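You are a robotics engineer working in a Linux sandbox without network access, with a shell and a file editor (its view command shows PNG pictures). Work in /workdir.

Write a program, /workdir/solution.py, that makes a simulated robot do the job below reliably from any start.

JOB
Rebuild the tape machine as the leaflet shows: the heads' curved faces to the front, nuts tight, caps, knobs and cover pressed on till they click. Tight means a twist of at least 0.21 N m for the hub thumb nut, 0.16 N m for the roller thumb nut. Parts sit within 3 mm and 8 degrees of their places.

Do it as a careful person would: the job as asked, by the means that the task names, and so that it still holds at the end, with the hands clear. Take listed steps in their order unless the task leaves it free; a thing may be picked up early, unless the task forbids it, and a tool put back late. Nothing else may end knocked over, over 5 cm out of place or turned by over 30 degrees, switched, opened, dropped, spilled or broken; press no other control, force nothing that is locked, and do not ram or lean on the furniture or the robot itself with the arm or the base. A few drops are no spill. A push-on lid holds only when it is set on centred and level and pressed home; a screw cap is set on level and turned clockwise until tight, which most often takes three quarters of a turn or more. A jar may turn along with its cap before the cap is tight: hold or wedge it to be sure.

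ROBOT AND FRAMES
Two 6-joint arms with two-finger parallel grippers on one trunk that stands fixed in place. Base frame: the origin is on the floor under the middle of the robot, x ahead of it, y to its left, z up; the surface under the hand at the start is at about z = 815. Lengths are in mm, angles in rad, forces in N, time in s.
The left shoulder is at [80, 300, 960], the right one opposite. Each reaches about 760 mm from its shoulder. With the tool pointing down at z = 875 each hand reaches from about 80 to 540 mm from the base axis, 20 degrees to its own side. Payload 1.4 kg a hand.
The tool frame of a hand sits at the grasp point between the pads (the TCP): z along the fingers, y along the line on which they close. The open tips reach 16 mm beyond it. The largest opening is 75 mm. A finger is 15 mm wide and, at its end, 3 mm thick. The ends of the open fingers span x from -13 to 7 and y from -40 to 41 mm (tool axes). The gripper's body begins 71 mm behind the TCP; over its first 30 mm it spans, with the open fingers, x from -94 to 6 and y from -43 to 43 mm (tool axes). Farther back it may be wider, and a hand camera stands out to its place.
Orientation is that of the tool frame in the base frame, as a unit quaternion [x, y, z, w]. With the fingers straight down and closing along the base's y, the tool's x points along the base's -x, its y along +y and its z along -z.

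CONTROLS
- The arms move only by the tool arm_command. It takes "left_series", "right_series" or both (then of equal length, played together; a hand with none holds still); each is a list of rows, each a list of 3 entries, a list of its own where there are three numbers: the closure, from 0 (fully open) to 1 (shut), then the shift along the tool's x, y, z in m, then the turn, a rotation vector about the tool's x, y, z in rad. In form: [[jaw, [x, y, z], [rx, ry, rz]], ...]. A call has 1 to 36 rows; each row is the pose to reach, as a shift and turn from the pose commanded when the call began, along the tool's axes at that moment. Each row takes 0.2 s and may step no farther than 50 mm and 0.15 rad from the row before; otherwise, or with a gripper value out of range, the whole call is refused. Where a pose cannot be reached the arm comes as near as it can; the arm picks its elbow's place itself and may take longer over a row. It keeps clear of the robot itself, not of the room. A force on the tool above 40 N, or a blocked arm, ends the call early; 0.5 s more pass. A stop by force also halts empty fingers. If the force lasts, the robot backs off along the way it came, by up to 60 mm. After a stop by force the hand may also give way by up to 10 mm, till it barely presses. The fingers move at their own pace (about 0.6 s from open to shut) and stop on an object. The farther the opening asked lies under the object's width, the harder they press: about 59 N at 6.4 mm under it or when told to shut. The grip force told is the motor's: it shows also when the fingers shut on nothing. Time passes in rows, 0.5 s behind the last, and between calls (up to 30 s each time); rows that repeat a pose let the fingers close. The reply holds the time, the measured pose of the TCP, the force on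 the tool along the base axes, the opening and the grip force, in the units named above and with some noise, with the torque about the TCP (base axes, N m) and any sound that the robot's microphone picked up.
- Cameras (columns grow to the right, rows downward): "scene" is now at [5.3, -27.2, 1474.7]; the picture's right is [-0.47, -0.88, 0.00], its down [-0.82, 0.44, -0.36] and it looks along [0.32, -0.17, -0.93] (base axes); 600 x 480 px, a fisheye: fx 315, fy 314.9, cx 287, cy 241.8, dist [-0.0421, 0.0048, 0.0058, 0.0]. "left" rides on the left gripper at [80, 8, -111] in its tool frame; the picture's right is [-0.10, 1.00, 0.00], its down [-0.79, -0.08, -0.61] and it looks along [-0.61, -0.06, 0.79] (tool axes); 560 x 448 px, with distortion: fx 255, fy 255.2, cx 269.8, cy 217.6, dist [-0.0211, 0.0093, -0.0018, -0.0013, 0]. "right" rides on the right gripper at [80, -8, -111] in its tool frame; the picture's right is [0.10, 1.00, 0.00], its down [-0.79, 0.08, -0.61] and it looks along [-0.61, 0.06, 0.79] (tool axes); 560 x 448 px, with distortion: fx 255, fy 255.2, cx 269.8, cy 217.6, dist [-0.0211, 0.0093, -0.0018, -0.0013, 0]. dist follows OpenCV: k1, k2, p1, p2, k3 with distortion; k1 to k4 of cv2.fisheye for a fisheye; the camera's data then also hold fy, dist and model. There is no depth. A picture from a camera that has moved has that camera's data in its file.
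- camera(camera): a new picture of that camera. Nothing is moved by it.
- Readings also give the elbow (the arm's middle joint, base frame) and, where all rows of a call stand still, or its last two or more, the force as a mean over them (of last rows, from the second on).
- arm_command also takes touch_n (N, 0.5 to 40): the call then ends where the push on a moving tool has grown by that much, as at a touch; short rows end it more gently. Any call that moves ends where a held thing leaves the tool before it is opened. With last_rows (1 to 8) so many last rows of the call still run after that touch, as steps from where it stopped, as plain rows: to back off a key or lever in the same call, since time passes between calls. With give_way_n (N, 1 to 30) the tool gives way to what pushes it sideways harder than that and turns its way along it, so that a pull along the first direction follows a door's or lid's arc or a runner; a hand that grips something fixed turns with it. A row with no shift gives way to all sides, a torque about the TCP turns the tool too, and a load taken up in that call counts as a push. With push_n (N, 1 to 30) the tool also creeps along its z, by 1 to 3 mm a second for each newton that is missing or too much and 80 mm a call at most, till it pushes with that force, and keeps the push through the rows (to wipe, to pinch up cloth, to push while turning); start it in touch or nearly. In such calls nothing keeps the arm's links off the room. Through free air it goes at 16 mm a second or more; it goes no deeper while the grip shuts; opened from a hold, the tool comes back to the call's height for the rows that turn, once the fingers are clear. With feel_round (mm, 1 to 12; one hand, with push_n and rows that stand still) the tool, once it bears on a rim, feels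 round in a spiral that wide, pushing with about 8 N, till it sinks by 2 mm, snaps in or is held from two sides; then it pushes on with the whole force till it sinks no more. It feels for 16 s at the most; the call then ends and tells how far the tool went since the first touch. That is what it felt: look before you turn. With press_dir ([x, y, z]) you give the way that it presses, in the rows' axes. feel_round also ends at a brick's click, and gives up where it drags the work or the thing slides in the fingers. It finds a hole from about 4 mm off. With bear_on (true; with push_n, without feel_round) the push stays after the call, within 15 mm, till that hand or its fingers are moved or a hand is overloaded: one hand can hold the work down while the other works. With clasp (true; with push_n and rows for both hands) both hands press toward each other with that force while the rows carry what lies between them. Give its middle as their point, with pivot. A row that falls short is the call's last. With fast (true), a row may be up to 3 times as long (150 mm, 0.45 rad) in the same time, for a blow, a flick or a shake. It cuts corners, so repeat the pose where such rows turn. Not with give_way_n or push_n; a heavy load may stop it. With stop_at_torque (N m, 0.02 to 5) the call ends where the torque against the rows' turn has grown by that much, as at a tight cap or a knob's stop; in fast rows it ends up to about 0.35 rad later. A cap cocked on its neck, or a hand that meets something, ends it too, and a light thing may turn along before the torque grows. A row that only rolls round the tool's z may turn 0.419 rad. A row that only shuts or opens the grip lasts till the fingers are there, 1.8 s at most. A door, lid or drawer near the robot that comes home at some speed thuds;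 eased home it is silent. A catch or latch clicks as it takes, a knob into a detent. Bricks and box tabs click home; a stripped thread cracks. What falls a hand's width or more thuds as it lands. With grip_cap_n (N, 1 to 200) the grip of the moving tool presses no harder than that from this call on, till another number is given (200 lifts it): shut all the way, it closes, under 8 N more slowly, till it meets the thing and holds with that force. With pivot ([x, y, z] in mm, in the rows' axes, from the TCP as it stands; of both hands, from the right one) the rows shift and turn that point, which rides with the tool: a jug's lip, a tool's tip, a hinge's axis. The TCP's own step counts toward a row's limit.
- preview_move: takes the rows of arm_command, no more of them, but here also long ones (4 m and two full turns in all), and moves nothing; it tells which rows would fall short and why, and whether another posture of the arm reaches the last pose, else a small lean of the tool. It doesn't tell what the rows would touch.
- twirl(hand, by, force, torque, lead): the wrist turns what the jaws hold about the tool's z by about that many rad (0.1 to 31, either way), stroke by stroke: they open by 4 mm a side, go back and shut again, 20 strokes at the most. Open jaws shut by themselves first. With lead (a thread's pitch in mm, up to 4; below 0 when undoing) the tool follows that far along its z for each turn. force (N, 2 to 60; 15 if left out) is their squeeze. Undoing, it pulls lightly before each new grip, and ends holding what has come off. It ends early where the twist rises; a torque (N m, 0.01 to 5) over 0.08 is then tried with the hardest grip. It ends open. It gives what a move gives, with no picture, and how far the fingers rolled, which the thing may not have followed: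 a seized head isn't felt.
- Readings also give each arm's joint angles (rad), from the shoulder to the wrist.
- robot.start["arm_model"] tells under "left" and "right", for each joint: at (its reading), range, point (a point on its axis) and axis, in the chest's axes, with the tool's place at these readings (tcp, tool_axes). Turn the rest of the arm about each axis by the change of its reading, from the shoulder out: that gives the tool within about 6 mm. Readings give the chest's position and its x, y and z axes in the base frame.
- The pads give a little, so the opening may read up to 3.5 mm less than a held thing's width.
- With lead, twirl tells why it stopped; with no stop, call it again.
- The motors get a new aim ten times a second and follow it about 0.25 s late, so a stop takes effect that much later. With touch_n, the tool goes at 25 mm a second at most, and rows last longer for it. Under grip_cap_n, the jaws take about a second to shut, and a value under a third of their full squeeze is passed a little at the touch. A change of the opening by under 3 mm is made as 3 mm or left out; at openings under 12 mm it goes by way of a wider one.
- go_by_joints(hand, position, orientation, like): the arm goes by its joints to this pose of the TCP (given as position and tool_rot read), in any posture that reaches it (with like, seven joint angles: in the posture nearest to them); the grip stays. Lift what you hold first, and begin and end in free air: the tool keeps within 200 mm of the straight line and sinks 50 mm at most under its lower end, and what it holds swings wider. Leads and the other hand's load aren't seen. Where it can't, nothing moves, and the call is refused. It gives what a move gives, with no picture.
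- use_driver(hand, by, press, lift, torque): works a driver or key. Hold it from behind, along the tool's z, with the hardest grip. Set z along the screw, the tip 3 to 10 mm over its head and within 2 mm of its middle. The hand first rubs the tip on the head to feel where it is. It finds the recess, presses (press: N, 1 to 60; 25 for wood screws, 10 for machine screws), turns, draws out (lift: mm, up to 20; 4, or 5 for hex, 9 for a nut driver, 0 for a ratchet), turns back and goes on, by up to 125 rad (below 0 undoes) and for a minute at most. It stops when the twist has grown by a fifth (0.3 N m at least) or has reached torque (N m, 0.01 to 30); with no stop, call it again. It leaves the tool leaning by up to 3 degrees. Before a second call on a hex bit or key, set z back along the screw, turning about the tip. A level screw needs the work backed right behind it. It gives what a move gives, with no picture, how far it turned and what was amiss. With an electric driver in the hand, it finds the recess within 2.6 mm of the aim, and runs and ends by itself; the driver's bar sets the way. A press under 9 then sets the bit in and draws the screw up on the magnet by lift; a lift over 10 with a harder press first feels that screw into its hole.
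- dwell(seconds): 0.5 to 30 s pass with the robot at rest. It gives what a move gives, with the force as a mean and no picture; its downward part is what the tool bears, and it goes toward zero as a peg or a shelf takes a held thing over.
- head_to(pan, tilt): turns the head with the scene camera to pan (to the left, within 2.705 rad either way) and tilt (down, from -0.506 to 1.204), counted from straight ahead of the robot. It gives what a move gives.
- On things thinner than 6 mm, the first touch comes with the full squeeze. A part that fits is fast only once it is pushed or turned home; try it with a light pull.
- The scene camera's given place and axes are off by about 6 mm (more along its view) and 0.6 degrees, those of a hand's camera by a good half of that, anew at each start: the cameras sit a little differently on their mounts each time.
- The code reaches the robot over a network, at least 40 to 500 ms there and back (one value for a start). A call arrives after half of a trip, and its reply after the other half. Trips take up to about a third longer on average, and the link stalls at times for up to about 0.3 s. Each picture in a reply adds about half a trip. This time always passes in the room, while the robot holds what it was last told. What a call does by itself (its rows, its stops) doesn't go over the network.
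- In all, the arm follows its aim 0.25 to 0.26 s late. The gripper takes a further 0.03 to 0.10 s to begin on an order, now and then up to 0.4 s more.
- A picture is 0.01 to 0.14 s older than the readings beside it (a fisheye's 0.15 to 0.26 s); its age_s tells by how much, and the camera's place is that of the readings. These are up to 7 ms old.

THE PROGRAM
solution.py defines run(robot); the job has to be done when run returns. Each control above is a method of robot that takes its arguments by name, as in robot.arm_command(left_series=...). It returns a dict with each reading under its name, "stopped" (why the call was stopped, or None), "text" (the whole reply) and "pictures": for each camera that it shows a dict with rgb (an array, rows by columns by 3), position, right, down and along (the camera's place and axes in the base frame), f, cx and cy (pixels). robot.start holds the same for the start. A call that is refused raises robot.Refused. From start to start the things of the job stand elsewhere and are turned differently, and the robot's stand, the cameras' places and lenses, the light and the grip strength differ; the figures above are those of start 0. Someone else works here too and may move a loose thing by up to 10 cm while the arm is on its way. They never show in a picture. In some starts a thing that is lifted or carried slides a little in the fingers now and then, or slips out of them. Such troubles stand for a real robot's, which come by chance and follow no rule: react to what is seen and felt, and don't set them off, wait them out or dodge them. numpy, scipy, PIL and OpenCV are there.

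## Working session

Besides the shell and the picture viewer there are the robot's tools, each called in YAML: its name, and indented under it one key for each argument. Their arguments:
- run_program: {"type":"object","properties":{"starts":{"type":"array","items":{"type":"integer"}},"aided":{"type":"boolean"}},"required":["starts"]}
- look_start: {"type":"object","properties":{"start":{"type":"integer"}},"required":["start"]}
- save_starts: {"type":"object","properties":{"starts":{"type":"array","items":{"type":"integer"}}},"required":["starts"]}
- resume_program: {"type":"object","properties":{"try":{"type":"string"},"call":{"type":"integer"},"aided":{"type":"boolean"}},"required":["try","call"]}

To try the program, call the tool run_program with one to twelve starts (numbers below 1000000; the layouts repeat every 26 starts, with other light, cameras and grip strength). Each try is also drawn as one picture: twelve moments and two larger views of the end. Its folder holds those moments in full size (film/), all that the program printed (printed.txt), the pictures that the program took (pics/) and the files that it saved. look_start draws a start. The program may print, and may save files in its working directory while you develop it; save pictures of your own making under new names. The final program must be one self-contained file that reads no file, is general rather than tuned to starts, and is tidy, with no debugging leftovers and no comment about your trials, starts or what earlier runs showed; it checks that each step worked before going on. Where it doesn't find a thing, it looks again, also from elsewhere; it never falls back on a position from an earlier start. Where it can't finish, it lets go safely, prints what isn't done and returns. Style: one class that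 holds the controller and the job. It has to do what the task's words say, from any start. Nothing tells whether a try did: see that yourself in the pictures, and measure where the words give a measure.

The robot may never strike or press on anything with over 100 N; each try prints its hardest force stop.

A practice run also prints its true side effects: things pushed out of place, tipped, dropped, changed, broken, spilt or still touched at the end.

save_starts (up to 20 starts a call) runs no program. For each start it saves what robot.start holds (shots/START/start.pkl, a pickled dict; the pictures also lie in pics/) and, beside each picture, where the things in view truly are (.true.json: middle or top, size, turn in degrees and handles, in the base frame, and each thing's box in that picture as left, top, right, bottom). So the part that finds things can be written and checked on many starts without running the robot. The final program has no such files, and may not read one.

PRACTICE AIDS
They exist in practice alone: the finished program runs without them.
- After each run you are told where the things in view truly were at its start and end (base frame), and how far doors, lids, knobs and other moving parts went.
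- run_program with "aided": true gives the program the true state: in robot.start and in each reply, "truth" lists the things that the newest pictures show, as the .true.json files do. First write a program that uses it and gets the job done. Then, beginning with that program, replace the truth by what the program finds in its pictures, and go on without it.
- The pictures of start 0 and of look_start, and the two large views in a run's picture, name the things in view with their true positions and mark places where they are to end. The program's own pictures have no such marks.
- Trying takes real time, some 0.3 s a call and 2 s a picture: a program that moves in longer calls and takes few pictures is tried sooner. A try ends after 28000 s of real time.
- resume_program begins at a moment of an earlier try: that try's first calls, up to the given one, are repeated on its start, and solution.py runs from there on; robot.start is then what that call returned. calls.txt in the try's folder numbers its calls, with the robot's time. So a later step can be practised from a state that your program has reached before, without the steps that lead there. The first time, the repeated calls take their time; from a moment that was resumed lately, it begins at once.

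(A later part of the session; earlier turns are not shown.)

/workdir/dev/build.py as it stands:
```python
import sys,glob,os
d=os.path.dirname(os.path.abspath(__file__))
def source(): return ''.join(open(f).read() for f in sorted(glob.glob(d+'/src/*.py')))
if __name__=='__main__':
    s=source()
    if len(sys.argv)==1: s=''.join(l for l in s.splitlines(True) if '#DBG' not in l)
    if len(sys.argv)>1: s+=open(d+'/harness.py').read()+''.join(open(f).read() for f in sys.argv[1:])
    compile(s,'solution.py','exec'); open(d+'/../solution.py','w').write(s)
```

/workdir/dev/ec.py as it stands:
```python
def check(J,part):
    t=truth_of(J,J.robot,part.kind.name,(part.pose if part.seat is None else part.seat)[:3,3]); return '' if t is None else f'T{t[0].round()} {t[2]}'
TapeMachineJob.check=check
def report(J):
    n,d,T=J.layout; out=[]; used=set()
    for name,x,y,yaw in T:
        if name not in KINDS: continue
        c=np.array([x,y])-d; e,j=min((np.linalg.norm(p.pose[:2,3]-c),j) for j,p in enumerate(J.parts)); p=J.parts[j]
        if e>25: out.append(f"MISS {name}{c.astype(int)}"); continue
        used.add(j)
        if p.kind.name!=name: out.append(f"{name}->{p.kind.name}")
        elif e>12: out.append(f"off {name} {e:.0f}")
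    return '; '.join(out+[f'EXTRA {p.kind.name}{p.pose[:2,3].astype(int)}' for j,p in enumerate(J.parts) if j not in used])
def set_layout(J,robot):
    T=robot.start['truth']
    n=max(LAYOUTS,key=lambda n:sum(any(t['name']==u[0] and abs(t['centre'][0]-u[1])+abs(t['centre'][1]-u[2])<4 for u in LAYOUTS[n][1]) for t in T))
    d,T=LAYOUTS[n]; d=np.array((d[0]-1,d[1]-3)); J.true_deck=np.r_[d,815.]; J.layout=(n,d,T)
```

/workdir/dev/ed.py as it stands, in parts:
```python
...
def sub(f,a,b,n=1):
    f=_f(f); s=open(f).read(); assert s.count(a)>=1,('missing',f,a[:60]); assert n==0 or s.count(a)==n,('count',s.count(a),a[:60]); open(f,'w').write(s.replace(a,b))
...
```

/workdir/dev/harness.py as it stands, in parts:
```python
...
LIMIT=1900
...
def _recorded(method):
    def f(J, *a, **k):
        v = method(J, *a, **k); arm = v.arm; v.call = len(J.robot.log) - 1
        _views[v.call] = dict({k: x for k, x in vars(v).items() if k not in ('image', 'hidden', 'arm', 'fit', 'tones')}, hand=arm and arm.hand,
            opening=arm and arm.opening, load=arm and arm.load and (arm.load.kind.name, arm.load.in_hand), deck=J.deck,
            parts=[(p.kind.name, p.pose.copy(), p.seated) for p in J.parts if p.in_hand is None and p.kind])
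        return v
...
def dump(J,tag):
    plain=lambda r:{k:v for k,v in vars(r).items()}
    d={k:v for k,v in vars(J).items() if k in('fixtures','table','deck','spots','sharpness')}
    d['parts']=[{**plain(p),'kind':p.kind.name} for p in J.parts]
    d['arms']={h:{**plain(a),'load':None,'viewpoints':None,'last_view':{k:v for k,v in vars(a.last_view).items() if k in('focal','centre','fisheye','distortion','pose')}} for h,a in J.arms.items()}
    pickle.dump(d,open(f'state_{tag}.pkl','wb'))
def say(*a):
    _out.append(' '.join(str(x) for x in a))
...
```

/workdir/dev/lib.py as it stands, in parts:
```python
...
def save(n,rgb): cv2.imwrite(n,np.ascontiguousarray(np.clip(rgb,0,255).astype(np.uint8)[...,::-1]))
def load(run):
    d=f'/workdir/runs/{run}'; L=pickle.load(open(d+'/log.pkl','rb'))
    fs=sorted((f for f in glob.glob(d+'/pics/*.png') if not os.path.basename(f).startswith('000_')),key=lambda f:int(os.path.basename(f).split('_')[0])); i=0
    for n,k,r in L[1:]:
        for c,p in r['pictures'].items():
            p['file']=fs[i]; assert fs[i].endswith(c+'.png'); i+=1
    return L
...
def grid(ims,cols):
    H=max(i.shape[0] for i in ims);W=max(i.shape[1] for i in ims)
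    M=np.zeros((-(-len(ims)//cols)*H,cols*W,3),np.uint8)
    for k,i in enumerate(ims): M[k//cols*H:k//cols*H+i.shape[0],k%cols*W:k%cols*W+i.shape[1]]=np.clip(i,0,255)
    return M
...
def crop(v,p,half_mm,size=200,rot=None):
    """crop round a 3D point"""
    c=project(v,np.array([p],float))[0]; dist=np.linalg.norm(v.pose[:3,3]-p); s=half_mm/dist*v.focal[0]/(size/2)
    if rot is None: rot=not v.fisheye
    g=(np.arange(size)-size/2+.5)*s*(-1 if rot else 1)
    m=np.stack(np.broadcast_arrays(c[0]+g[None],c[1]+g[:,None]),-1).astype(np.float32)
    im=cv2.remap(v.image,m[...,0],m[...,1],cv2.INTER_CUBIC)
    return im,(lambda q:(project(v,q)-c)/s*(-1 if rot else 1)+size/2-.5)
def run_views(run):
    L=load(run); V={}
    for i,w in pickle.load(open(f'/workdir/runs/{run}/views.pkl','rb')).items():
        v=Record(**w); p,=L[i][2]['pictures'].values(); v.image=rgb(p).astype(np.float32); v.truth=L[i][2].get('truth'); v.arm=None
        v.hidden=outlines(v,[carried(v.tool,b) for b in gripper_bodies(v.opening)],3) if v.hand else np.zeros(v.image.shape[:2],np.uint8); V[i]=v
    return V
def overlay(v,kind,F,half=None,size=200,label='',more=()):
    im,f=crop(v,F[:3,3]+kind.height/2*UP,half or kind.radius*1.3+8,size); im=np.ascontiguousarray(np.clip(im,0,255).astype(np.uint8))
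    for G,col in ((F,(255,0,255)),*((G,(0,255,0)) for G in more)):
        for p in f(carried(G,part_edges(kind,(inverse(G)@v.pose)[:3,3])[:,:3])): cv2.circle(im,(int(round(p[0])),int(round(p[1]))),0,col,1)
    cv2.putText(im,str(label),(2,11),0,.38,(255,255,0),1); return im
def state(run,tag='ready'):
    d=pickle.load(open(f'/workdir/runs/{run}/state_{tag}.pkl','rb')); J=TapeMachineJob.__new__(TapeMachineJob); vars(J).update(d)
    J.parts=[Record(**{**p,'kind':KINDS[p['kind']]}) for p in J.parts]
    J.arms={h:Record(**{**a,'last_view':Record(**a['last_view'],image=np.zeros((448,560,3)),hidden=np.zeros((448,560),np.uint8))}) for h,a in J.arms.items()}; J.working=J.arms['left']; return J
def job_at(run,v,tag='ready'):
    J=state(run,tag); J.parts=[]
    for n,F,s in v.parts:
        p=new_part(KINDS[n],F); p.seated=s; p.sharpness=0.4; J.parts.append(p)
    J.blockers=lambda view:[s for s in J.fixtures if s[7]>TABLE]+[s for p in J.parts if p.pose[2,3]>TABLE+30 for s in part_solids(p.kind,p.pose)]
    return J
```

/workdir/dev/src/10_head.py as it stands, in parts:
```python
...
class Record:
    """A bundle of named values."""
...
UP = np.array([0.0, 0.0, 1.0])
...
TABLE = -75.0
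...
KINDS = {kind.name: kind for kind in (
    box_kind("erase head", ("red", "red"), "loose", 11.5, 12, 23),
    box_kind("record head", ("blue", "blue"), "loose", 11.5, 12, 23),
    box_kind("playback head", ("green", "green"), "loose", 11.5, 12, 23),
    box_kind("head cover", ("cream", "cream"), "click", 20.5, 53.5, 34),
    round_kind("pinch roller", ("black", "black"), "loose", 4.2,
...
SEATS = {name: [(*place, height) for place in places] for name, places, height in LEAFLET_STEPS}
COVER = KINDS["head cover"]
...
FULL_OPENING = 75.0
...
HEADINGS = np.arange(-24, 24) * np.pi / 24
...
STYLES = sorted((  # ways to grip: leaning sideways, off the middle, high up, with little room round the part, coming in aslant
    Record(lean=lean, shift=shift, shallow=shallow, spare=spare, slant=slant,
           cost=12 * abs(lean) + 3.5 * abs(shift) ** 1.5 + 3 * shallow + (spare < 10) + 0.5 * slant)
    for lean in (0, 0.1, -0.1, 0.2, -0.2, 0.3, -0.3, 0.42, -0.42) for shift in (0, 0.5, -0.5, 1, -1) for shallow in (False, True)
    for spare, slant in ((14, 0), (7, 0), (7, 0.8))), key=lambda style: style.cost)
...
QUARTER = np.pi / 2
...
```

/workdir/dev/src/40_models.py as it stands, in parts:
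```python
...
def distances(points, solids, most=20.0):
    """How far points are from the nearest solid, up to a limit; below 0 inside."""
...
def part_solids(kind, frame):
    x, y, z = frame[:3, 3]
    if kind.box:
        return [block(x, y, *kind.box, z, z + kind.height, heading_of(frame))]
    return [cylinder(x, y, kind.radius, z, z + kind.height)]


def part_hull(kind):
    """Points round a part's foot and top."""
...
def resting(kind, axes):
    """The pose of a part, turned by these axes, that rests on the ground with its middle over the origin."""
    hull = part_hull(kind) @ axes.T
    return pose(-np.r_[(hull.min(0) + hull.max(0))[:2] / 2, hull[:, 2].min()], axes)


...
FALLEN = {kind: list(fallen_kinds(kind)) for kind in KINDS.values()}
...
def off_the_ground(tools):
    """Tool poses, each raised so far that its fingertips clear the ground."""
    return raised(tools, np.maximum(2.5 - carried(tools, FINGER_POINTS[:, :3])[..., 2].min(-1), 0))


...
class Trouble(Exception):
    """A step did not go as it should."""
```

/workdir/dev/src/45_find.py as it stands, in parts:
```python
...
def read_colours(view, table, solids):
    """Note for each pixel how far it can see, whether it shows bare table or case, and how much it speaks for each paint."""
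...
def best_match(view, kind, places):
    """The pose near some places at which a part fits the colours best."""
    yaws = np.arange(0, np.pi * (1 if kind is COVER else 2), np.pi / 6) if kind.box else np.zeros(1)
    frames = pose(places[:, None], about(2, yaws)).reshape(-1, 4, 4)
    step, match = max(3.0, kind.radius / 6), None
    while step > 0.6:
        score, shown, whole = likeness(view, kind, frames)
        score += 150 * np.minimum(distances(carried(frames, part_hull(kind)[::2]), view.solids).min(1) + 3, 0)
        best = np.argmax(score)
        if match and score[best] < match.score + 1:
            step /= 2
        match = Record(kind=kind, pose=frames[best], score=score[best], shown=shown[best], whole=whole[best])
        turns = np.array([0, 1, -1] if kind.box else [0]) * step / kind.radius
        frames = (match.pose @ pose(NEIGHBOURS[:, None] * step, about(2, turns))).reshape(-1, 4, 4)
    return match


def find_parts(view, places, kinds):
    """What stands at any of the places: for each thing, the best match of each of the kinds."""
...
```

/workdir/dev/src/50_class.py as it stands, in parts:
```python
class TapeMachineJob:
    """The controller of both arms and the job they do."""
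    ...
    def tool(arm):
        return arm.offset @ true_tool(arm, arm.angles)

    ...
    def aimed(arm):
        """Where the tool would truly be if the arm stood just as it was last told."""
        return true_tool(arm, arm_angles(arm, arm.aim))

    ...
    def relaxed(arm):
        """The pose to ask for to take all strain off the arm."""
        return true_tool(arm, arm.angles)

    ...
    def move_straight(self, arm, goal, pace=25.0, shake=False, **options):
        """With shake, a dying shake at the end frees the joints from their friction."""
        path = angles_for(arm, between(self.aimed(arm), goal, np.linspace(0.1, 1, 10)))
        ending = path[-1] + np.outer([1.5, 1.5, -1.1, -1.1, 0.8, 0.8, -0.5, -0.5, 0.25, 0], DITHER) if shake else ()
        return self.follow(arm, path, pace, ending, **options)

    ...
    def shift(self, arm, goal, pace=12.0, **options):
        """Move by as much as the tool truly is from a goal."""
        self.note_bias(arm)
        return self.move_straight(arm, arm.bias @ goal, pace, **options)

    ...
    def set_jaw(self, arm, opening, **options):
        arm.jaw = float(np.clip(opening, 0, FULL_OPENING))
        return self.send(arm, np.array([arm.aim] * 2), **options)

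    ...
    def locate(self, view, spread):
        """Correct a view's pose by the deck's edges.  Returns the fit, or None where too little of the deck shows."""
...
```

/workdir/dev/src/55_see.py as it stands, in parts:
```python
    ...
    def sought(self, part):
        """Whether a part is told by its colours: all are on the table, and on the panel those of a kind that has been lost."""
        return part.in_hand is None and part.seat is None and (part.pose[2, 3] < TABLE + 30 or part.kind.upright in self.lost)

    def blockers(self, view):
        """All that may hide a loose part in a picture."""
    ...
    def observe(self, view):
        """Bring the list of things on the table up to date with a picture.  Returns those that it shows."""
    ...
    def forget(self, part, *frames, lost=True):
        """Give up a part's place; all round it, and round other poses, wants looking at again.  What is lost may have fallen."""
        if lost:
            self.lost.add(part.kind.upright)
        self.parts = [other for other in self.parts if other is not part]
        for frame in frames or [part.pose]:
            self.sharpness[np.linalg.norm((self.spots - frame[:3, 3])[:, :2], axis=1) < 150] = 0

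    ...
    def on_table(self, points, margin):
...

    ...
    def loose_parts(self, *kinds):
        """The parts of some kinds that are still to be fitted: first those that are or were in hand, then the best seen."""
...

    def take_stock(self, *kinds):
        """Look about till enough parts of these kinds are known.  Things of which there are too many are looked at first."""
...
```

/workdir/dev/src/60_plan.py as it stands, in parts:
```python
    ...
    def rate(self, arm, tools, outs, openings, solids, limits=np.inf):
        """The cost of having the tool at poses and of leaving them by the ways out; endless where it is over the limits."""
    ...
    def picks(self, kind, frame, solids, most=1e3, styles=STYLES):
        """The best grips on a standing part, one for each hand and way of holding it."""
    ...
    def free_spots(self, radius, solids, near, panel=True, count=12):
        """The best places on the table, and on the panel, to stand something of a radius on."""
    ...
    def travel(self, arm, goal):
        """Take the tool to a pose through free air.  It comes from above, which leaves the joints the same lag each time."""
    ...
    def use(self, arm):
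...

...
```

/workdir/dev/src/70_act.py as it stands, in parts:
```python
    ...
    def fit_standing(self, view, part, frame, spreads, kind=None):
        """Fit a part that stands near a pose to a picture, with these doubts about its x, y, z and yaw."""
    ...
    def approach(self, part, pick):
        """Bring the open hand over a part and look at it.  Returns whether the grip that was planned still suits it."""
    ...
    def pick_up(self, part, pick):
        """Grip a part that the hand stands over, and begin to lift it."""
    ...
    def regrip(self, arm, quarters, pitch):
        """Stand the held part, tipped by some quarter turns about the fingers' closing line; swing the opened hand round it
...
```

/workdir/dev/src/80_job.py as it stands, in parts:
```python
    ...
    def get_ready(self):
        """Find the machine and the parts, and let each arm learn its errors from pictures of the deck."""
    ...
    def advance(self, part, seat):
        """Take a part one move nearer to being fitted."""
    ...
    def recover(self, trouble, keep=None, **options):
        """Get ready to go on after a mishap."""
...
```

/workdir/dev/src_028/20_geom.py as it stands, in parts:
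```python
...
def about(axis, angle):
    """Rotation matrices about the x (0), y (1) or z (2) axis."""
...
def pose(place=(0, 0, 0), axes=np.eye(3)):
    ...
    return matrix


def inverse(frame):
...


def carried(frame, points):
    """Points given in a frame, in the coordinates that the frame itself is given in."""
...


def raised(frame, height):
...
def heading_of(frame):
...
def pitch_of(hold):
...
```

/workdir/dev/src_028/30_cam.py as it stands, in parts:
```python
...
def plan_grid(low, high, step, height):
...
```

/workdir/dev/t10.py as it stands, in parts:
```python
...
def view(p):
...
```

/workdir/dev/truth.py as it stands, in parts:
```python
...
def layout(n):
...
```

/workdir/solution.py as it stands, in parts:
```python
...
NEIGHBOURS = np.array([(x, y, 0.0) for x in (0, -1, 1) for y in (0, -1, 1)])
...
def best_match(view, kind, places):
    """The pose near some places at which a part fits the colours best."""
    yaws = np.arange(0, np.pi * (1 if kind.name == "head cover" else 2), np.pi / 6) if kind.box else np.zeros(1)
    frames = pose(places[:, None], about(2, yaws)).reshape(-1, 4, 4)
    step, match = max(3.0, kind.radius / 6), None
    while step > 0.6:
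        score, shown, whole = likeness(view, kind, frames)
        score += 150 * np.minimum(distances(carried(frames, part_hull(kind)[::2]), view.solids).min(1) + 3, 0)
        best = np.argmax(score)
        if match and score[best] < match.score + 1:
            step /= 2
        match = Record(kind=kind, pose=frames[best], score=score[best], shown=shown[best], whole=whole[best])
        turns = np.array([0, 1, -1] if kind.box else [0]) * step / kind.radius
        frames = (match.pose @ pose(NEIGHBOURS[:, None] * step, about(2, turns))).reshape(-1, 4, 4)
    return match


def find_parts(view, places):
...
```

```bash
cd /workdir/dev; python3 - <<'E'
s=open('lib.py').read()
s=s.replace("""    J.parts=[Record(**{**p,'kind':KINDS[p['kind']]}) for p in J.parts]
""","""    J.parts=[Record(**{'looks':0,'handled':False,**p,'votes':{},'kind':KINDS[p['kind']]}) for p in J.parts]; J.lost=set()
    if not (J.spots[:,2]==0).any():
        s=plan_grid((-124,-200),(125,200),4,0.).reshape(-1,3); s=s[distances(s+6*UP,J.fixtures,8)>4]
        J.spots=np.vstack([J.spots,s]); J.sharpness=np.r_[J.sharpness,np.ones(len(s))]
""")
s=s.replace("""for p in J.parts if p.pose[2,3]>TABLE+30 for s in part_solids(p.kind,p.pose)]
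    return J""","""for p in J.parts if not J.sought(p) for s in part_solids(p.kind,p.pose)]
    for p in J.parts:
        if p.seated: p.seat=p.pose
    return J
def label(k): return k.name+('' if k is k.upright else str(k.attitude[2,:3].round().astype(int)).replace(' ',''))""")
open('lib.py','w').write(s)
s=open('harness.py').read()
s=s.replace("{**plain(p),'kind':p.kind.name}","{**plain(p),'kind':p.kind.name,'votes':{}}")
s=s.replace("parts=[(p.kind.name, p.pose.copy(), p.seated) for p in J.parts if p.in_hand is None and p.kind])","parts=[(p.kind.name, p.pose.copy(), p.seated) for p in J.parts if p.in_hand is None and p.kind],\n            shapes=[([p.kind.upright]+FALLEN[p.kind.upright]).index(p.kind) for p in J.parts if p.in_hand is None and p.kind])")
open('harness.py','w').write(s)
E
cat > t82.py <<'E'
from lib import *
import sys,time
run=sys.argv[1]; V=run_views(run); name=sys.argv[2]; ims=[]
for c in map(int,sys.argv[3:]):
    if c not in V: continue
    v=V[c]; J=job_at(run,v); J.lost={KINDS[name]}
    J.parts=[p for p in J.parts if p.kind.name!=name or p.seated]
    T=[((np.array(t['centre'])-v.deck[:3,3]).round(),t['yaw'],t['tilt']) for t in (v.truth or []) if t['name']==name]
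    print(c,v.hand,v.located,'truth',T)
    t=time.time(); shown=J.observe(v)
    for p in shown:
        if p.kind.name==name or any(np.hypot(*(p.pose[:2,3]-x[0][:2]))<25 for x in T):
            vs=sorted(p.votes.items(),key=lambda kv:-kv[1])[:4]; m=vs[0][1]
            print('   ',label(p.kind),p.pose[:3,3].round(),round(heading_of(p.pose),2),round(p.sharpness,2),[(label(k),round(w/m,2)) for k,w in vs[1:]])
            ims.append(overlay(v,p.kind,p.pose,label=f'{c}'))
    print('    t',round(time.time()-t,1))
if ims: save('m.png',grid(ims,min(6,len(ims))))
E
export OMP_NUM_THREADS=1; python3 t82.py 028_start73 'reel table' $(seq 386 400); python3 t82.py 028_start77 'record head' $(seq 140 156)
```

```text
386 None False truth [(array([ 52., 108.,   7.]), 88.0, 0), (array([ 106., -266.,  -68.]), 163.0, 180)]
    reel table[00-1] [ 112. -263.  -75.] 0.0 0.4 [('reel table[-100]', np.float64(0.44)), ('guide roller', np.float64(0.43)), ('level knob', np.float64(0.12))]
    reel table[00-1] [168. -99. -75.] 0.0 0.4 [('hub adaptor', np.float64(0.98)), ('roller thumb nut', np.float64(0.59)), ('level knob', np.float64(0.42))]
    reel table[00-1] [-41. -82.   0.] 0.0 0.01 [('reel table[-100]', np.float64(0.56)), ('reel table', np.float64(0.0))]
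    t 2.3
388 right True truth [(array([ 52., 108.,   7.]), 88.0, 0), (array([ 106., -266.,  -68.]), 163.0, 180)]
    reel table[00-1] [ 109. -257.  -75.] 0.0 0.4 [('head cover', np.float64(0.49)), ('reel table[-100]', np.float64(0.36)), ('guide roller', np.float64(0.32))]
    t 1.1
390 right True truth [(array([ 52., 108.,   7.]), 88.0, 0), (array([ 106., -266.,  -68.]), 163.0, 180)]
    reel table[00-1] [ 110. -257.  -75.] 0.0 1.01 [('head cover', np.float64(0.54)), ('reel table[-100]', np.float64(0.33)), ('guide roller', np.float64(0.13))]
    t 0.9
392 right False truth [(array([ 52., 108.,   7.]), 88.0, 0), (array([ 106., -266.,  -68.]), 163.0, 180)]
    reel table[00-1] [ 110. -261.  -75.] 0.0 0.29 [('head cover', np.float64(0.3)), ('reel table[-100]', np.float64(0.28)), ('guide roller', np.float64(0.2))]
    t 1.1
394 right True truth [(array([ 52., 108.,   7.]), 88.0, 0), (array([ 106., -266.,  -68.]), 163.0, 180)]
    t 1.0
396 right False truth [(array([ 52., 108.,   7.]), 88.0, 0), (array([ 106., -266.,  -68.]), 163.0, 180)]
    reel table[00-1] [ 105. -261.  -75.] 0.0 0.15 [('head cover', np.float64(0.53)), ('reel table[-100]', np.float64(0.46)), ('guide roller', np.float64(0.28))]
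    t 1.2
398 right False truth [(array([ 52., 108.,   7.]), 88.0, 0), (array([ 106., -266.,  -68.]), 163.0, 180)]
    reel table[00-1] [ 108. -260.  -75.] 0.0 0.12 [('head cover', np.float64(0.67)), ('reel table[-100]', np.float64(0.42)), ('guide roller', np.float64(0.39))]
    t 0.8
142 None False truth [(array([-145.,  397.,  -63.]), -47.0, 90)]
    t 6.6
145 None False truth [(array([-145.,  397.,  -63.]), -47.0, 90)]
    t 7.4
148 None False truth [(array([-145.,  397.,  -63.]), -47.0, 90)]
    t 7.2
150 left False truth [(array([-145.,  397.,  -63.]), -47.0, 90)]
    record head [-150.  393.  -75.] -3.1 1.42 [('record head[100]', np.float64(0.94)), ('record head[00-1]', np.float64(0.87)), ('record head[0-10]', np.float64(0.86))]
    t 1.3
153 left False truth [(array([-145.,  397.,  -63.]), -47.0, 90)]
    record head[0-10] [-152.  393.  -75.] 0.05 1.7 [('record head[010]', np.float64(1.0)), ('record head', np.float64(0.95)), ('record head[00-1]', np.float64(0.85))]
    t 1.0
```

```bash
cd /workdir/dev; export OMP_NUM_THREADS=1; cat > t83.py <<'E'
from lib import *
V=run_views('028_start77'); ims=[]
for c in (142,145,148,150,153):
    v=V[c]; im,f=crop(v,np.array([-148,395,-63.]),35,330); ims.append(im)
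V=run_views('028_start73')
for p in ((168,-99,-68),(-41,-82,7),(112,-263,-68)):
    im,f=crop(V[386],np.array(p,float),70,330); ims.append(im)
save('m.png',grid(ims,4))
E
python3 t83.py
```

```text
(no output)
```

View /workdir/dev/m.png

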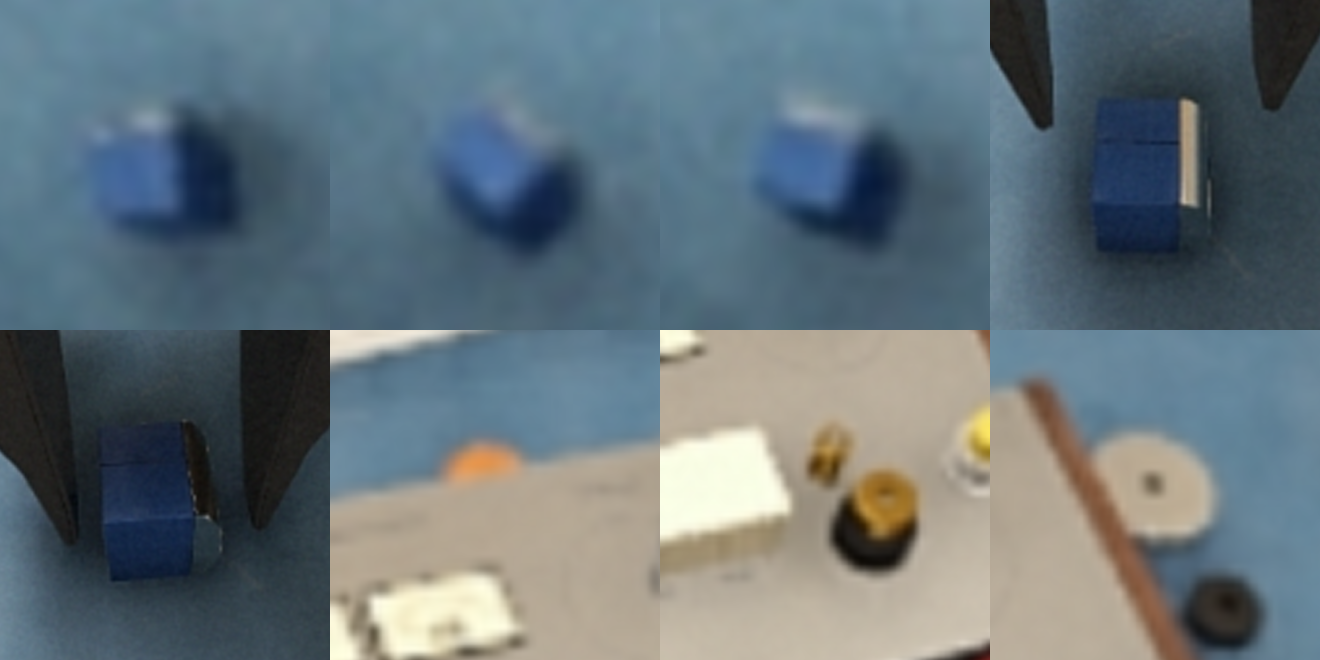

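```bash
cd /workdir/dev; export OMP_NUM_THREADS=1; sed -i 's/    t=time.time(); shown=J.observe(v)/    if not v.hand: J.locate(v,np.diag([8]*3+[0.015]*3)**2)\n    t=time.time(); shown=J.observe(v)/; s/round(w\/m,2))/round(float(w\/m),2))/' t82.py; python3 t82.py 028_start77 'record head' 142 145 148;  python3 t82.py 028_start73 'reel table' 380 383 386; python3 t82.py 028_start53 'hub adaptor' $(seq 430 450) 506; grep -n "record head\|TROUB" ../runs/028_start77/out.txt | head -20
```

```text
142 None False truth [(array([-145.,  397.,  -63.]), -47.0, 90)]
    t 6.7
145 None False truth [(array([-145.,  397.,  -63.]), -47.0, 90)]
    t 7.8
148 None False truth [(array([-145.,  397.,  -63.]), -47.0, 90)]
    t 7.4
380 None False truth [(array([ 52., 108.,   7.]), 88.0, 0), (array([ 106., -266.,  -68.]), 163.0, 180)]
    reel table[-100] [-181. -600.  -75.] -1.45 0.28 [('head cover', 0.82), ('reel table[00-1]', 0.79), ('reel table', 0.7)]
    reel table[00-1] [ 106. -261.  -75.] 0.0 0.4 [('reel table[-100]', 0.68), ('guide roller', 0.45), ('head cover', 0.29)]
    reel table[00-1] [163. -95. -75.] 0.0 0.4 [('hub adaptor', 0.81), ('level knob', 0.73), ('roller thumb nut', 0.1)]
    t 3.2
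383 None False truth [(array([ 52., 108.,   7.]), 88.0, 0), (array([ 106., -266.,  -68.]), 163.0, 180)]
    reel table[00-1] [ 108. -262.  -75.] 0.0 0.4 [('reel table[-100]', 0.64), ('guide roller', 0.5), ('head cover', 0.4)]
    t 1.8
386 None False truth [(array([ 52., 108.,   7.]), 88.0, 0), (array([ 106., -266.,  -68.]), 163.0, 180)]
    reel table[00-1] [ 109. -262.  -75.] 0.0 0.4 [('reel table[-100]', 0.58), ('guide roller', 0.46), ('head cover', 0.28)]
    t 1.9
431 right True truth [(array([222., 413., -62.]), -23.0, 0), (array([179., -45., -62.]), -74.0, 0)]
    t 0.6
434 left False truth [(array([222., 413., -62.]), -23.0, 0), (array([179., -45., -62.]), -74.0, 0)]
    t 1.0
438 left False truth [(array([222., 414., -62.]), -23.0, 0), (array([179., -45., -62.]), -74.0, 0)]
    hub adaptor [253. 411. -75.] 0.0 1.48 [('hub adaptor[00-1]', 0.81), ('erase head', 0.54), ('hub adaptor[-100]', 0.43)]
    t 0.9
445 right False truth [(array([224., 415., -62.]), -22.0, 0), (array([179., -45., -62.]), -74.0, 0)]
    hub adaptor [177. -41. -75.] 0.0 1.09 [('hub adaptor[00-1]', 0.69), ('hub adaptor[-100]', 0.58), ('roller thumb nut', 0.36)]
    t 0.8
447 right True truth [(array([224., 415., -62.]), -22.0, 0), (array([179., -45., -62.]), -74.0, 0)]
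    t 0.3
450 right False truth [(array([224., 415., -62.]), -22.0, 0), (array([179., -45., -62.]), -74.0, 0)]
    t 0.3
506 right True truth [(array([-28., 107.,  13.]), -58.0, 0), (array([  54., -119.,   27.]), -83.0, 0)]
    hub adaptor [-28. 108.   0.] 0.0 1.2 [('hub adaptor[00-1]', 0.62), ('hub adaptor[-100]', 0.53)]
    t 1.1
97:== record head 416.9 130 [-129.  313.] True ('left', np.float64(3.3), np.float64(3.9), 'pitch', np.float64(-0.4), '')
104:  TROUBLE 432.3 stopped in row 8 (left hand): the held thing left the tool; the commanded pose is now the measured one
105:  search ['record head'] 0 6907
106:== record head 445.4 149 [-148.  395.] True ('left', np.float64(0.1), np.float64(0.2), 'pitch', np.float64(0.0), '')
152:  TROUBLE 559.8 the record head did not go onto its post
154:== record head 585.5 204 [99. 90.] True ('left', np.float64(0.0), np.float64(0.1), 'pitch', np.float64(0.0), '')
199:  TROUBLE 679.5 the record head did not go onto its post
201:== record head 707.5 257 [ -90. -141.] True ('left', np.float64(0.0), np.float64(0.1), 'pitch', np.float64(0.0), '')
247:  TROUBLE 806.8 the record head did not go onto its post
249:== record head 834.8 311 [ -90. -141.] True ('left', np.float64(0.0), np.float64(0.1), 'pitch', np.float64(0.0), '')
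295:  TROUBLE 932.6 the record head did not go onto its post
297:== record head 960.3 365 [ -89. -140.] True ('left', np.float64(0.0), np.float64(0.1), 'pitch', np.float64(0.0), '')
343:  TROUBLE 1059.2 the record head did not go onto its post
345:== record head 1085.7 419 [ -89. -141.] True ('left', np.float64(0.0), np.float64(0.1), 'pitch', np.float64(0.0), '')
391:  TROUBLE 1182.9 the record head did not go onto its post
393:== record head 1208.3 473 [ -90. -140.] True ('left', np.float64(0.0), np.float64(0.1), 'pitch', np.float64(0.0), '')
439:  TROUBLE 1306.5 the record head did not go onto its post
441:== record head 1331.8 527 [ -90. -141.] True ('left', np.float64(0.0), np.float64(0.1), 'pitch', np.float64(0.0), '')
487:  TROUBLE 1429.2 the record head did not go onto its post
489:== record head 1454.2 581 [ -90. -139.] True ('left', np.float64(0.0), np.float64(0.1), 'pitch', np.float64(0.0), '')
```

```bash
cd /workdir/dev; export OMP_NUM_THREADS=1; cat > t83.py <<'E'
from lib import *
V=run_views('028_start77'); v=V[148]; J=job_at('028_start77',v); J.locate(v,np.diag([8]*3+[0.015]*3)**2)
read_colours(v,J.table,J.blockers(v)); k=KINDS['record head']
P=J.spots[np.linalg.norm(J.spots[:,:2]-(-145,397),axis=1)<20]
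for s in [k]+FALLEN[k]:
    m=best_match(v,s,P); print(label(s),m.pose[:2,3],m.score,m.shown,m.whole,J.fit_standing(v,None,m.pose,(3,3,1,.15),s).share)
for ms in find_parts(v,J.spots[J.spots[:,2]<0],[*KINDS.values(),*FALLEN[k]]):
    b=max(ms,key=lambda m:m.score); print('   ',label(b.kind),b.pose[:2,3].round(),round(b.score),round(b.shown),round(b.whole),round(J.fit_standing(v,None,b.pose,(3,3,1,.15),b.kind).share,2))
print(J.on_table(np.array([-145,397,-75.]),20),J.table)
E
python3 t83.py
```

```text
record head [-148.81  395.18] 3405.7090978387882 757.2700878876485 757.2700878876485 0.8188976377952756
record head[-100] [-148.27  397.52] 1266.905954915167 695.6029326807827 695.6029326807827 0.5130434782608696
record head[010] [-149.97  395.58] 3496.153847297411 689.1301303835382 689.1301303835382 0.64
record head[100] [-150.26  394.21] 3539.771364762061 731.2910301266763 731.2910301266763 0.8558558558558559
record head[0-10] [-149.97  395.58] 3490.1527860316087 689.1301303835382 689.1301303835382 0.64
record head[00-1] [-148.81  395.18] 2971.932705625613 757.2700878876484 757.2700878876484 0.7272727272727273
    reel table [ 168. -247.] 9687 2445 2445 0.95
    reel table [153. 482.] 8198 2268 2268 0.96
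    hub adaptor [ 222. -454.] 7880 1428 1428 0.9
    guide roller [   4. -490.] 5224 733 733 0.97
    head cover [-50. 301.] 36106 5148 5148 0.97
    hub adaptor [173. 227.] 4180 990 1423 0.86
    guide roller [ 53. 292.] 5041 739 739 0.98
    hub thumb nut [-10. 252.] 2648 773 773 1.0
    pinch roller [-142. -248.] 3242 1051 1051 1.0
    hub thumb nut [  35. -300.] 2929 778 778 1.0
    record head[-100] [ -26. -348.] 2926 689 689 0.54
    level knob [ 50. 428.] 2624 639 639 0.96
    roller thumb nut [ -30. -226.] 2395 551 551 0.82
    roller cap [ 114. -384.] 1964 382 382 0.76
    roller cap [112. 362.] 1745 388 388 0.79
True [135.0, 2.5, np.float64(1.5707963267948966), 667.5, 355.0, 0, -175.0, -75.0]
```

```bash
cd /workdir/dev; export OMP_NUM_THREADS=1; cat >> t83.py <<'E'
read_colours(v,J.table,J.blockers(v))
for ms in find_parts(v,P,[*KINDS.values(),*FALLEN[k]]):
    b=max(ms,key=lambda m:m.score); print('  only ',label(b.kind),b.pose[:2,3].round(),round(b.score))
read_colours(v,J.table,J.blockers(v))
for s in KINDS.values():
    m=best_match(v,s,P); print(label(s),m.pose[:2,3],round(m.score),round(m.shown))
im=v.image.copy(); im[~v.known]*=0.5; save('m.png',np.hstack([im,255*np.dstack([v.bare]*3)]))
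print(len(P))
E
python3 t83.py | tail -16
```

```text
    roller cap [112. 362.] 1745 388 388 0.79
True [135.0, 2.5, np.float64(1.5707963267948966), 667.5, 355.0, 0, -175.0, -75.0]
erase head [-140.55  403.86] -666 399
record head [-148.81  395.18] 3406 757
playback head [-148.13  395.26] -355 695
head cover [-303.85  397.56] 7772 5614
pinch roller [-146.25  402.25] -764 1129
capstan sleeve [-152.75  391.25] 39 335
roller thumb nut [-148.75  396.  ] -411 550
guide roller [-140.75  415.25] -1172 738
roller cap [-149.5  400. ] -592 382
reel table [-134.83  415.5 ] -3240 2420
hub adaptor [-144.  398.] -2442 1414
hub thumb nut [-146.5  397.5] -668 766
level knob [-148.75  395.25] 126 626
79
```

View /workdir/dev/m.png

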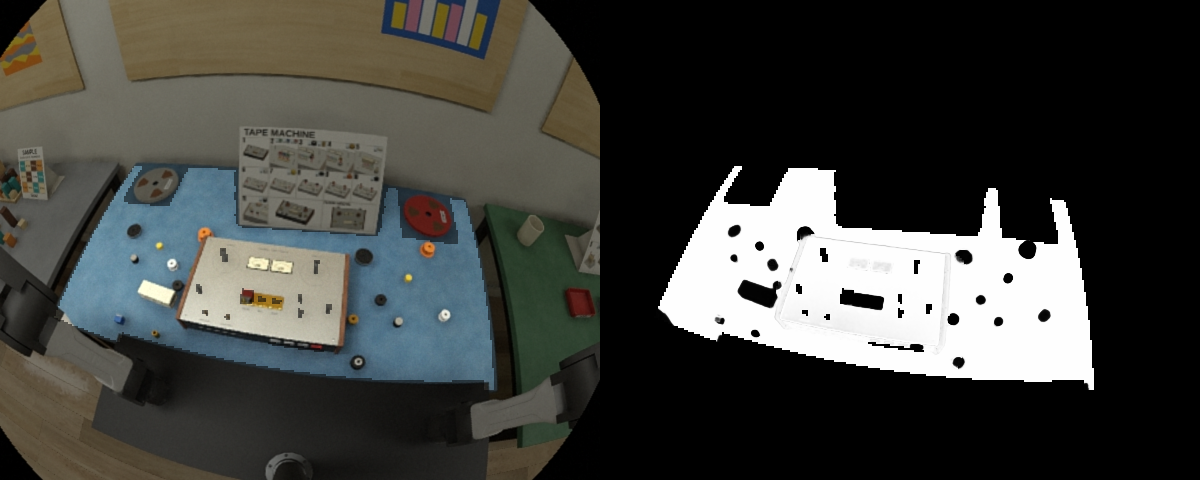

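```bash
cd /workdir/dev; export OMP_NUM_THREADS=1; cat ed.py; python3 - <<'E'
from ed import *
sub('45_find',"""        score += 150 * np.minimum(distances(carried(frames, part_hull(kind)[::2]), view.solids).min(1) + 3, 0)
""","""        score += 150 * np.minimum(distances(carried(frames, part_hull(kind)[::2]), view.solids).min(1) + 3, 0)
        score[np.linalg.norm(frames[:, :3, 3] - places.mean(0), axis=1) > kind.radius + 15] = -np.inf
""")
E
cat > e11.py <<'E'
CASES=[(n,q,s) for n in ('erase head','record head','playback head') for q,s in ((1,0),(1,1),(1,2),(1,3),(2,None))]
CASES+=[(n,1,None) for n in ('pinch roller','capstan sleeve','guide roller','roller thumb nut','roller cap','hub adaptor','hub thumb nut','level knob')]
CASES+=[(n,2,None) for n in ('roller thumb nut','roller cap','reel table','hub adaptor','hub thumb nut','level knob')]+[('head cover',1,None),('head cover',2,None)]
def truth_near(J,name):
    for _,_,r in J.robot.log[::-1][:8]:
        c=[(tuple((np.array(t['centre'])-J.true_deck).round().astype(int).tolist()),t['yaw'],t['tilt']) for t in r.get('truth') or [] if t['name']==name]
        if c: return c
def tip_and_leave(J,arm,quarters,panel):
    part,kind,solids,opening=arm.load,arm.load.kind,J.solids(),min(arm.width+14,FULL_OPENING)
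    across=part.in_hand[1,:3]; lying=resting(kind,about(1,quarters*QUARTER)@about(2,np.arctan2(across[0],across[1])))
    first=off_the_ground((lying@inverse(part.in_hand))[None])[0]
    S=J.free_spots(30,solids,J.tool(arm)[:3,3],panel,count=40); spots=pose(S[:,None],about(2,HEADINGS[::2])).reshape(-1,4,4)
    costs=J.rate(arm,spots@first,np.tile(20*UP,(len(spots),1)),opening,solids)+6*((spots[:,2,3]<0)==panel)
    if costs.min()==np.inf: raise Trouble('no spot')
    spot=spots[np.argmin(costs)]; J.use(arm); J.travel(arm,raised(spot@first,16)); J.shift(arm,raised(spot@first,-4),6)
    J.move_straight(arm,raised(J.relaxed(arm),-1.),15,wait=False); J.set_jaw(arm,opening); arm.load=None; part.in_hand=None
    J.move_straight(arm,raised(J.aimed(arm),70 if kind is COVER else 45),12); J.forget(part,spot)
    say('  LEFT',spot[:3,3].round(),'up is',lying[2,:3].round(),'heading',heading_of(spot).round(2),len(J.robot.log)); return spot
def topple(J,name,quarters,side,panel):
    kind=KINDS[name]
    for attempt in range(4):
        J.take_stock(kind); opts=[]
        for part in J.loose_parts(kind):
            for p in J.picks(kind,part.pose,J.solids(without=part),styles=STYLES[:1]):
                h=np.round(np.arctan2(-p.hold[0,1],p.hold[1,1])/QUARTER)%4
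                if p.square: opts.append((p.cost+20*(side is not None and h!=side)+3*abs(pitch_of(p.hold)-0.8),part,p))
        if not opts: return None
        _,part,pick=min(opts,key=lambda o:o[0])
        if J.approach(part,pick): break
    else: return None
    J.pick_up(part,pick); arm=pick.arm
    if pitch_of(pick.hold)<0.72: J.regrip(arm,0,0.88)
    if quarters==2: J.regrip(arm,1,0.88)
    return tip_and_leave(J,arm,quarters,panel)
def experiment(robot):
    global print,LIMIT
    real=print; print=lambda *a:None; LIMIT=1700
    J=TapeMachineJob(robot); set_layout(J,robot); J.get_ready(); dump(J,'ready'); n=J.layout[0]; say('READY',robot.t,n,report(J))
    k=[0,3,4,7,8,12,13,14,15,16,20,22].index(n)
    for i in range(8):
        name,quarters,side=CASES[(k*5+i)*7%31]; kind=KINDS[name]; panel=(k+i)%3==0
        if robot.t>1400: break
        say('#### CASE',name,quarters,side,panel,robot.t)
        try: spot=topple(J,name,quarters,side,panel)
        except Trouble as t:
            say('  SETUP TROUBLE',t); J.recover(t); continue
        if spot is None: say('  no pick'); continue
        t0=robot.t; seat=pose(SEATS[name][0]); done=False
        for step in range(16):
            try:
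                J.take_stock(kind); parts=J.loose_parts(kind); part=min(parts,key=lambda p:np.linalg.norm((p.pose-spot)[:3,3])-1e3*p.handled*(p.moves>0)*(step>0))
                shape=lambda s:s.name[:6]+('' if s is s.upright else str(s.attitude[2,:3].round().astype(int)).replace(' ',''))
                vs=sorted(part.votes.items(),key=lambda kv:-kv[1])[:3]
                say('  STATE',len(robot.log),shape(part.kind),part.pose[:3,3].round(),'looks',part.looks,len(parts),[(shape(s),round(float(w/vs[0][1]),2)) for s,w in vs[1:]],truth_near(J,name))
                if part.kind is kind and part.looks>=2 and part.in_hand is None: done=True; break
                J.advance(part,seat); spot=part.pose
            except Trouble as t: say('  TROUBLE',robot.t,t); J.recover(t)
        say('#### RESULT',name,quarters,side,done,round(robot.t-t0),truth_near(J,name)); J.lost.clear()
        for p in J.parts: p.looks=0; p.moves=0
    say('END',robot.t)
E
python3 build.py aid.py ec.py e11.py && python3 t83.py | head -24 | tail -18
```

```text
"""tiny edit helpers: from ed import *"""
import os
def _f(f): return f if os.path.exists(f) else f'/workdir/dev/src/{f}.py'
def sub(f,a,b,n=1):
    f=_f(f); s=open(f).read(); assert s.count(a)>=1,('missing',f,a[:60]); assert n==0 or s.count(a)==n,('count',s.count(a),a[:60]); open(f,'w').write(s.replace(a,b))
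def span(f,a,z,b):
    f=_f(f); s=open(f).read(); i=s.index(a); j=s.index(z,i+1) if z else len(s); open(f,'w').write(s[:i]+b+s[j:])
    reel table [ 168. -247.] 9687 2445 2445 0.95
    reel table [153. 482.] 8198 2268 2268 0.96
    hub adaptor [ 222. -454.] 7880 1428 1428 0.9
    guide roller [   4. -490.] 5224 733 733 0.97
    head cover [-34. 292.] 21896 5587 5587 0.31
    hub adaptor [173. 227.] 4180 990 1423 0.86
    guide roller [ 53. 292.] 5041 739 739 0.98
    record head[100] [-151.  394.] 3543 742 742 0.86
    pinch roller [-142. -248.] 3242 1051 1051 1.0
    reel table [-52. 266.] 1977 2485 2485 0.47
    hub thumb nut [  35. -300.] 2929 778 778 1.0
    record head[-100] [ -26. -348.] 2926 689 689 0.54
    level knob [ 50. 428.] 2624 639 639 0.96
    roller thumb nut [ -30. -226.] 2395 551 551 0.82
    roller cap [ 114. -384.] 1964 382 382 0.76
    roller cap [112. 362.] 1745 388 388 0.79
    capstan sleeve [-161.  270.] 860 305 305 0.86
True [135.0, 2.5, np.float64(1.5707963267948966), 667.5, 355.0, 0, -175.0, -75.0]
```

```bash
cd /workdir/dev; export OMP_NUM_THREADS=1; python3 - <<'E'
from ed import *
sub('45_find',"""        score[np.linalg.norm(frames[:, :3, 3] - places.mean(0), axis=1) > kind.radius + 15] = -np.inf
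""","")
sub('45_find',"""        frames = (match.pose @ pose(NEIGHBOURS[:, None] * step, about(2, turns))).reshape(-1, 4, 4)
    return match""","""        frames = (match.pose @ pose(NEIGHBOURS[:, None] * step, about(2, turns))).reshape(-1, 4, 4)
    if np.linalg.norm(match.pose[:3, 3] - places.mean(0)) > kind.radius + 15:
        match.score = min(match.score, 0)
    return match""")
E
python3 t83.py | head -25 | tail -19; python3 build.py aid.py ec.py e11.py; ls -la ../solution.py
```

```text
    reel table [ 168. -247.] 9687 2445 2445 0.95
    reel table [153. 482.] 8198 2268 2268 0.96
    hub adaptor [ 222. -454.] 7880 1428 1428 0.9
    reel table [-203.  642.] 6272 2271 2271 0.44
    guide roller [   4. -490.] 5224 733 733 0.97
    guide roller [ 53. 292.] 5046 739 739 0.98
    head cover [-50. 301.] 36157 5137 5137 0.97
    hub adaptor [173. 227.] 4180 990 1423 0.86
    hub thumb nut [-10. 252.] 2648 773 773 1.0
    record head[100] [-151.  394.] 3543 742 742 0.86
    pinch roller [-142. -248.] 3242 1051 1051 1.0
    hub thumb nut [  35. -300.] 2929 778 778 1.0
    record head[-100] [ -26. -348.] 2926 689 689 0.54
    level knob [ 50. 428.] 2624 639 639 0.96
    roller thumb nut [ -30. -226.] 2395 551 551 0.82
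    roller cap [ 114. -384.] 1964 382 382 0.76
    roller cap [112. 362.] 1745 388 388 0.79
    guide roller [-210.  586.] 1669 753 753 0.34
    capstan sleeve [-161.  270.] 860 305 305 0.86
-rw-r--r-- 1 agent agent 174251 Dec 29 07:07 ../solution.py
```

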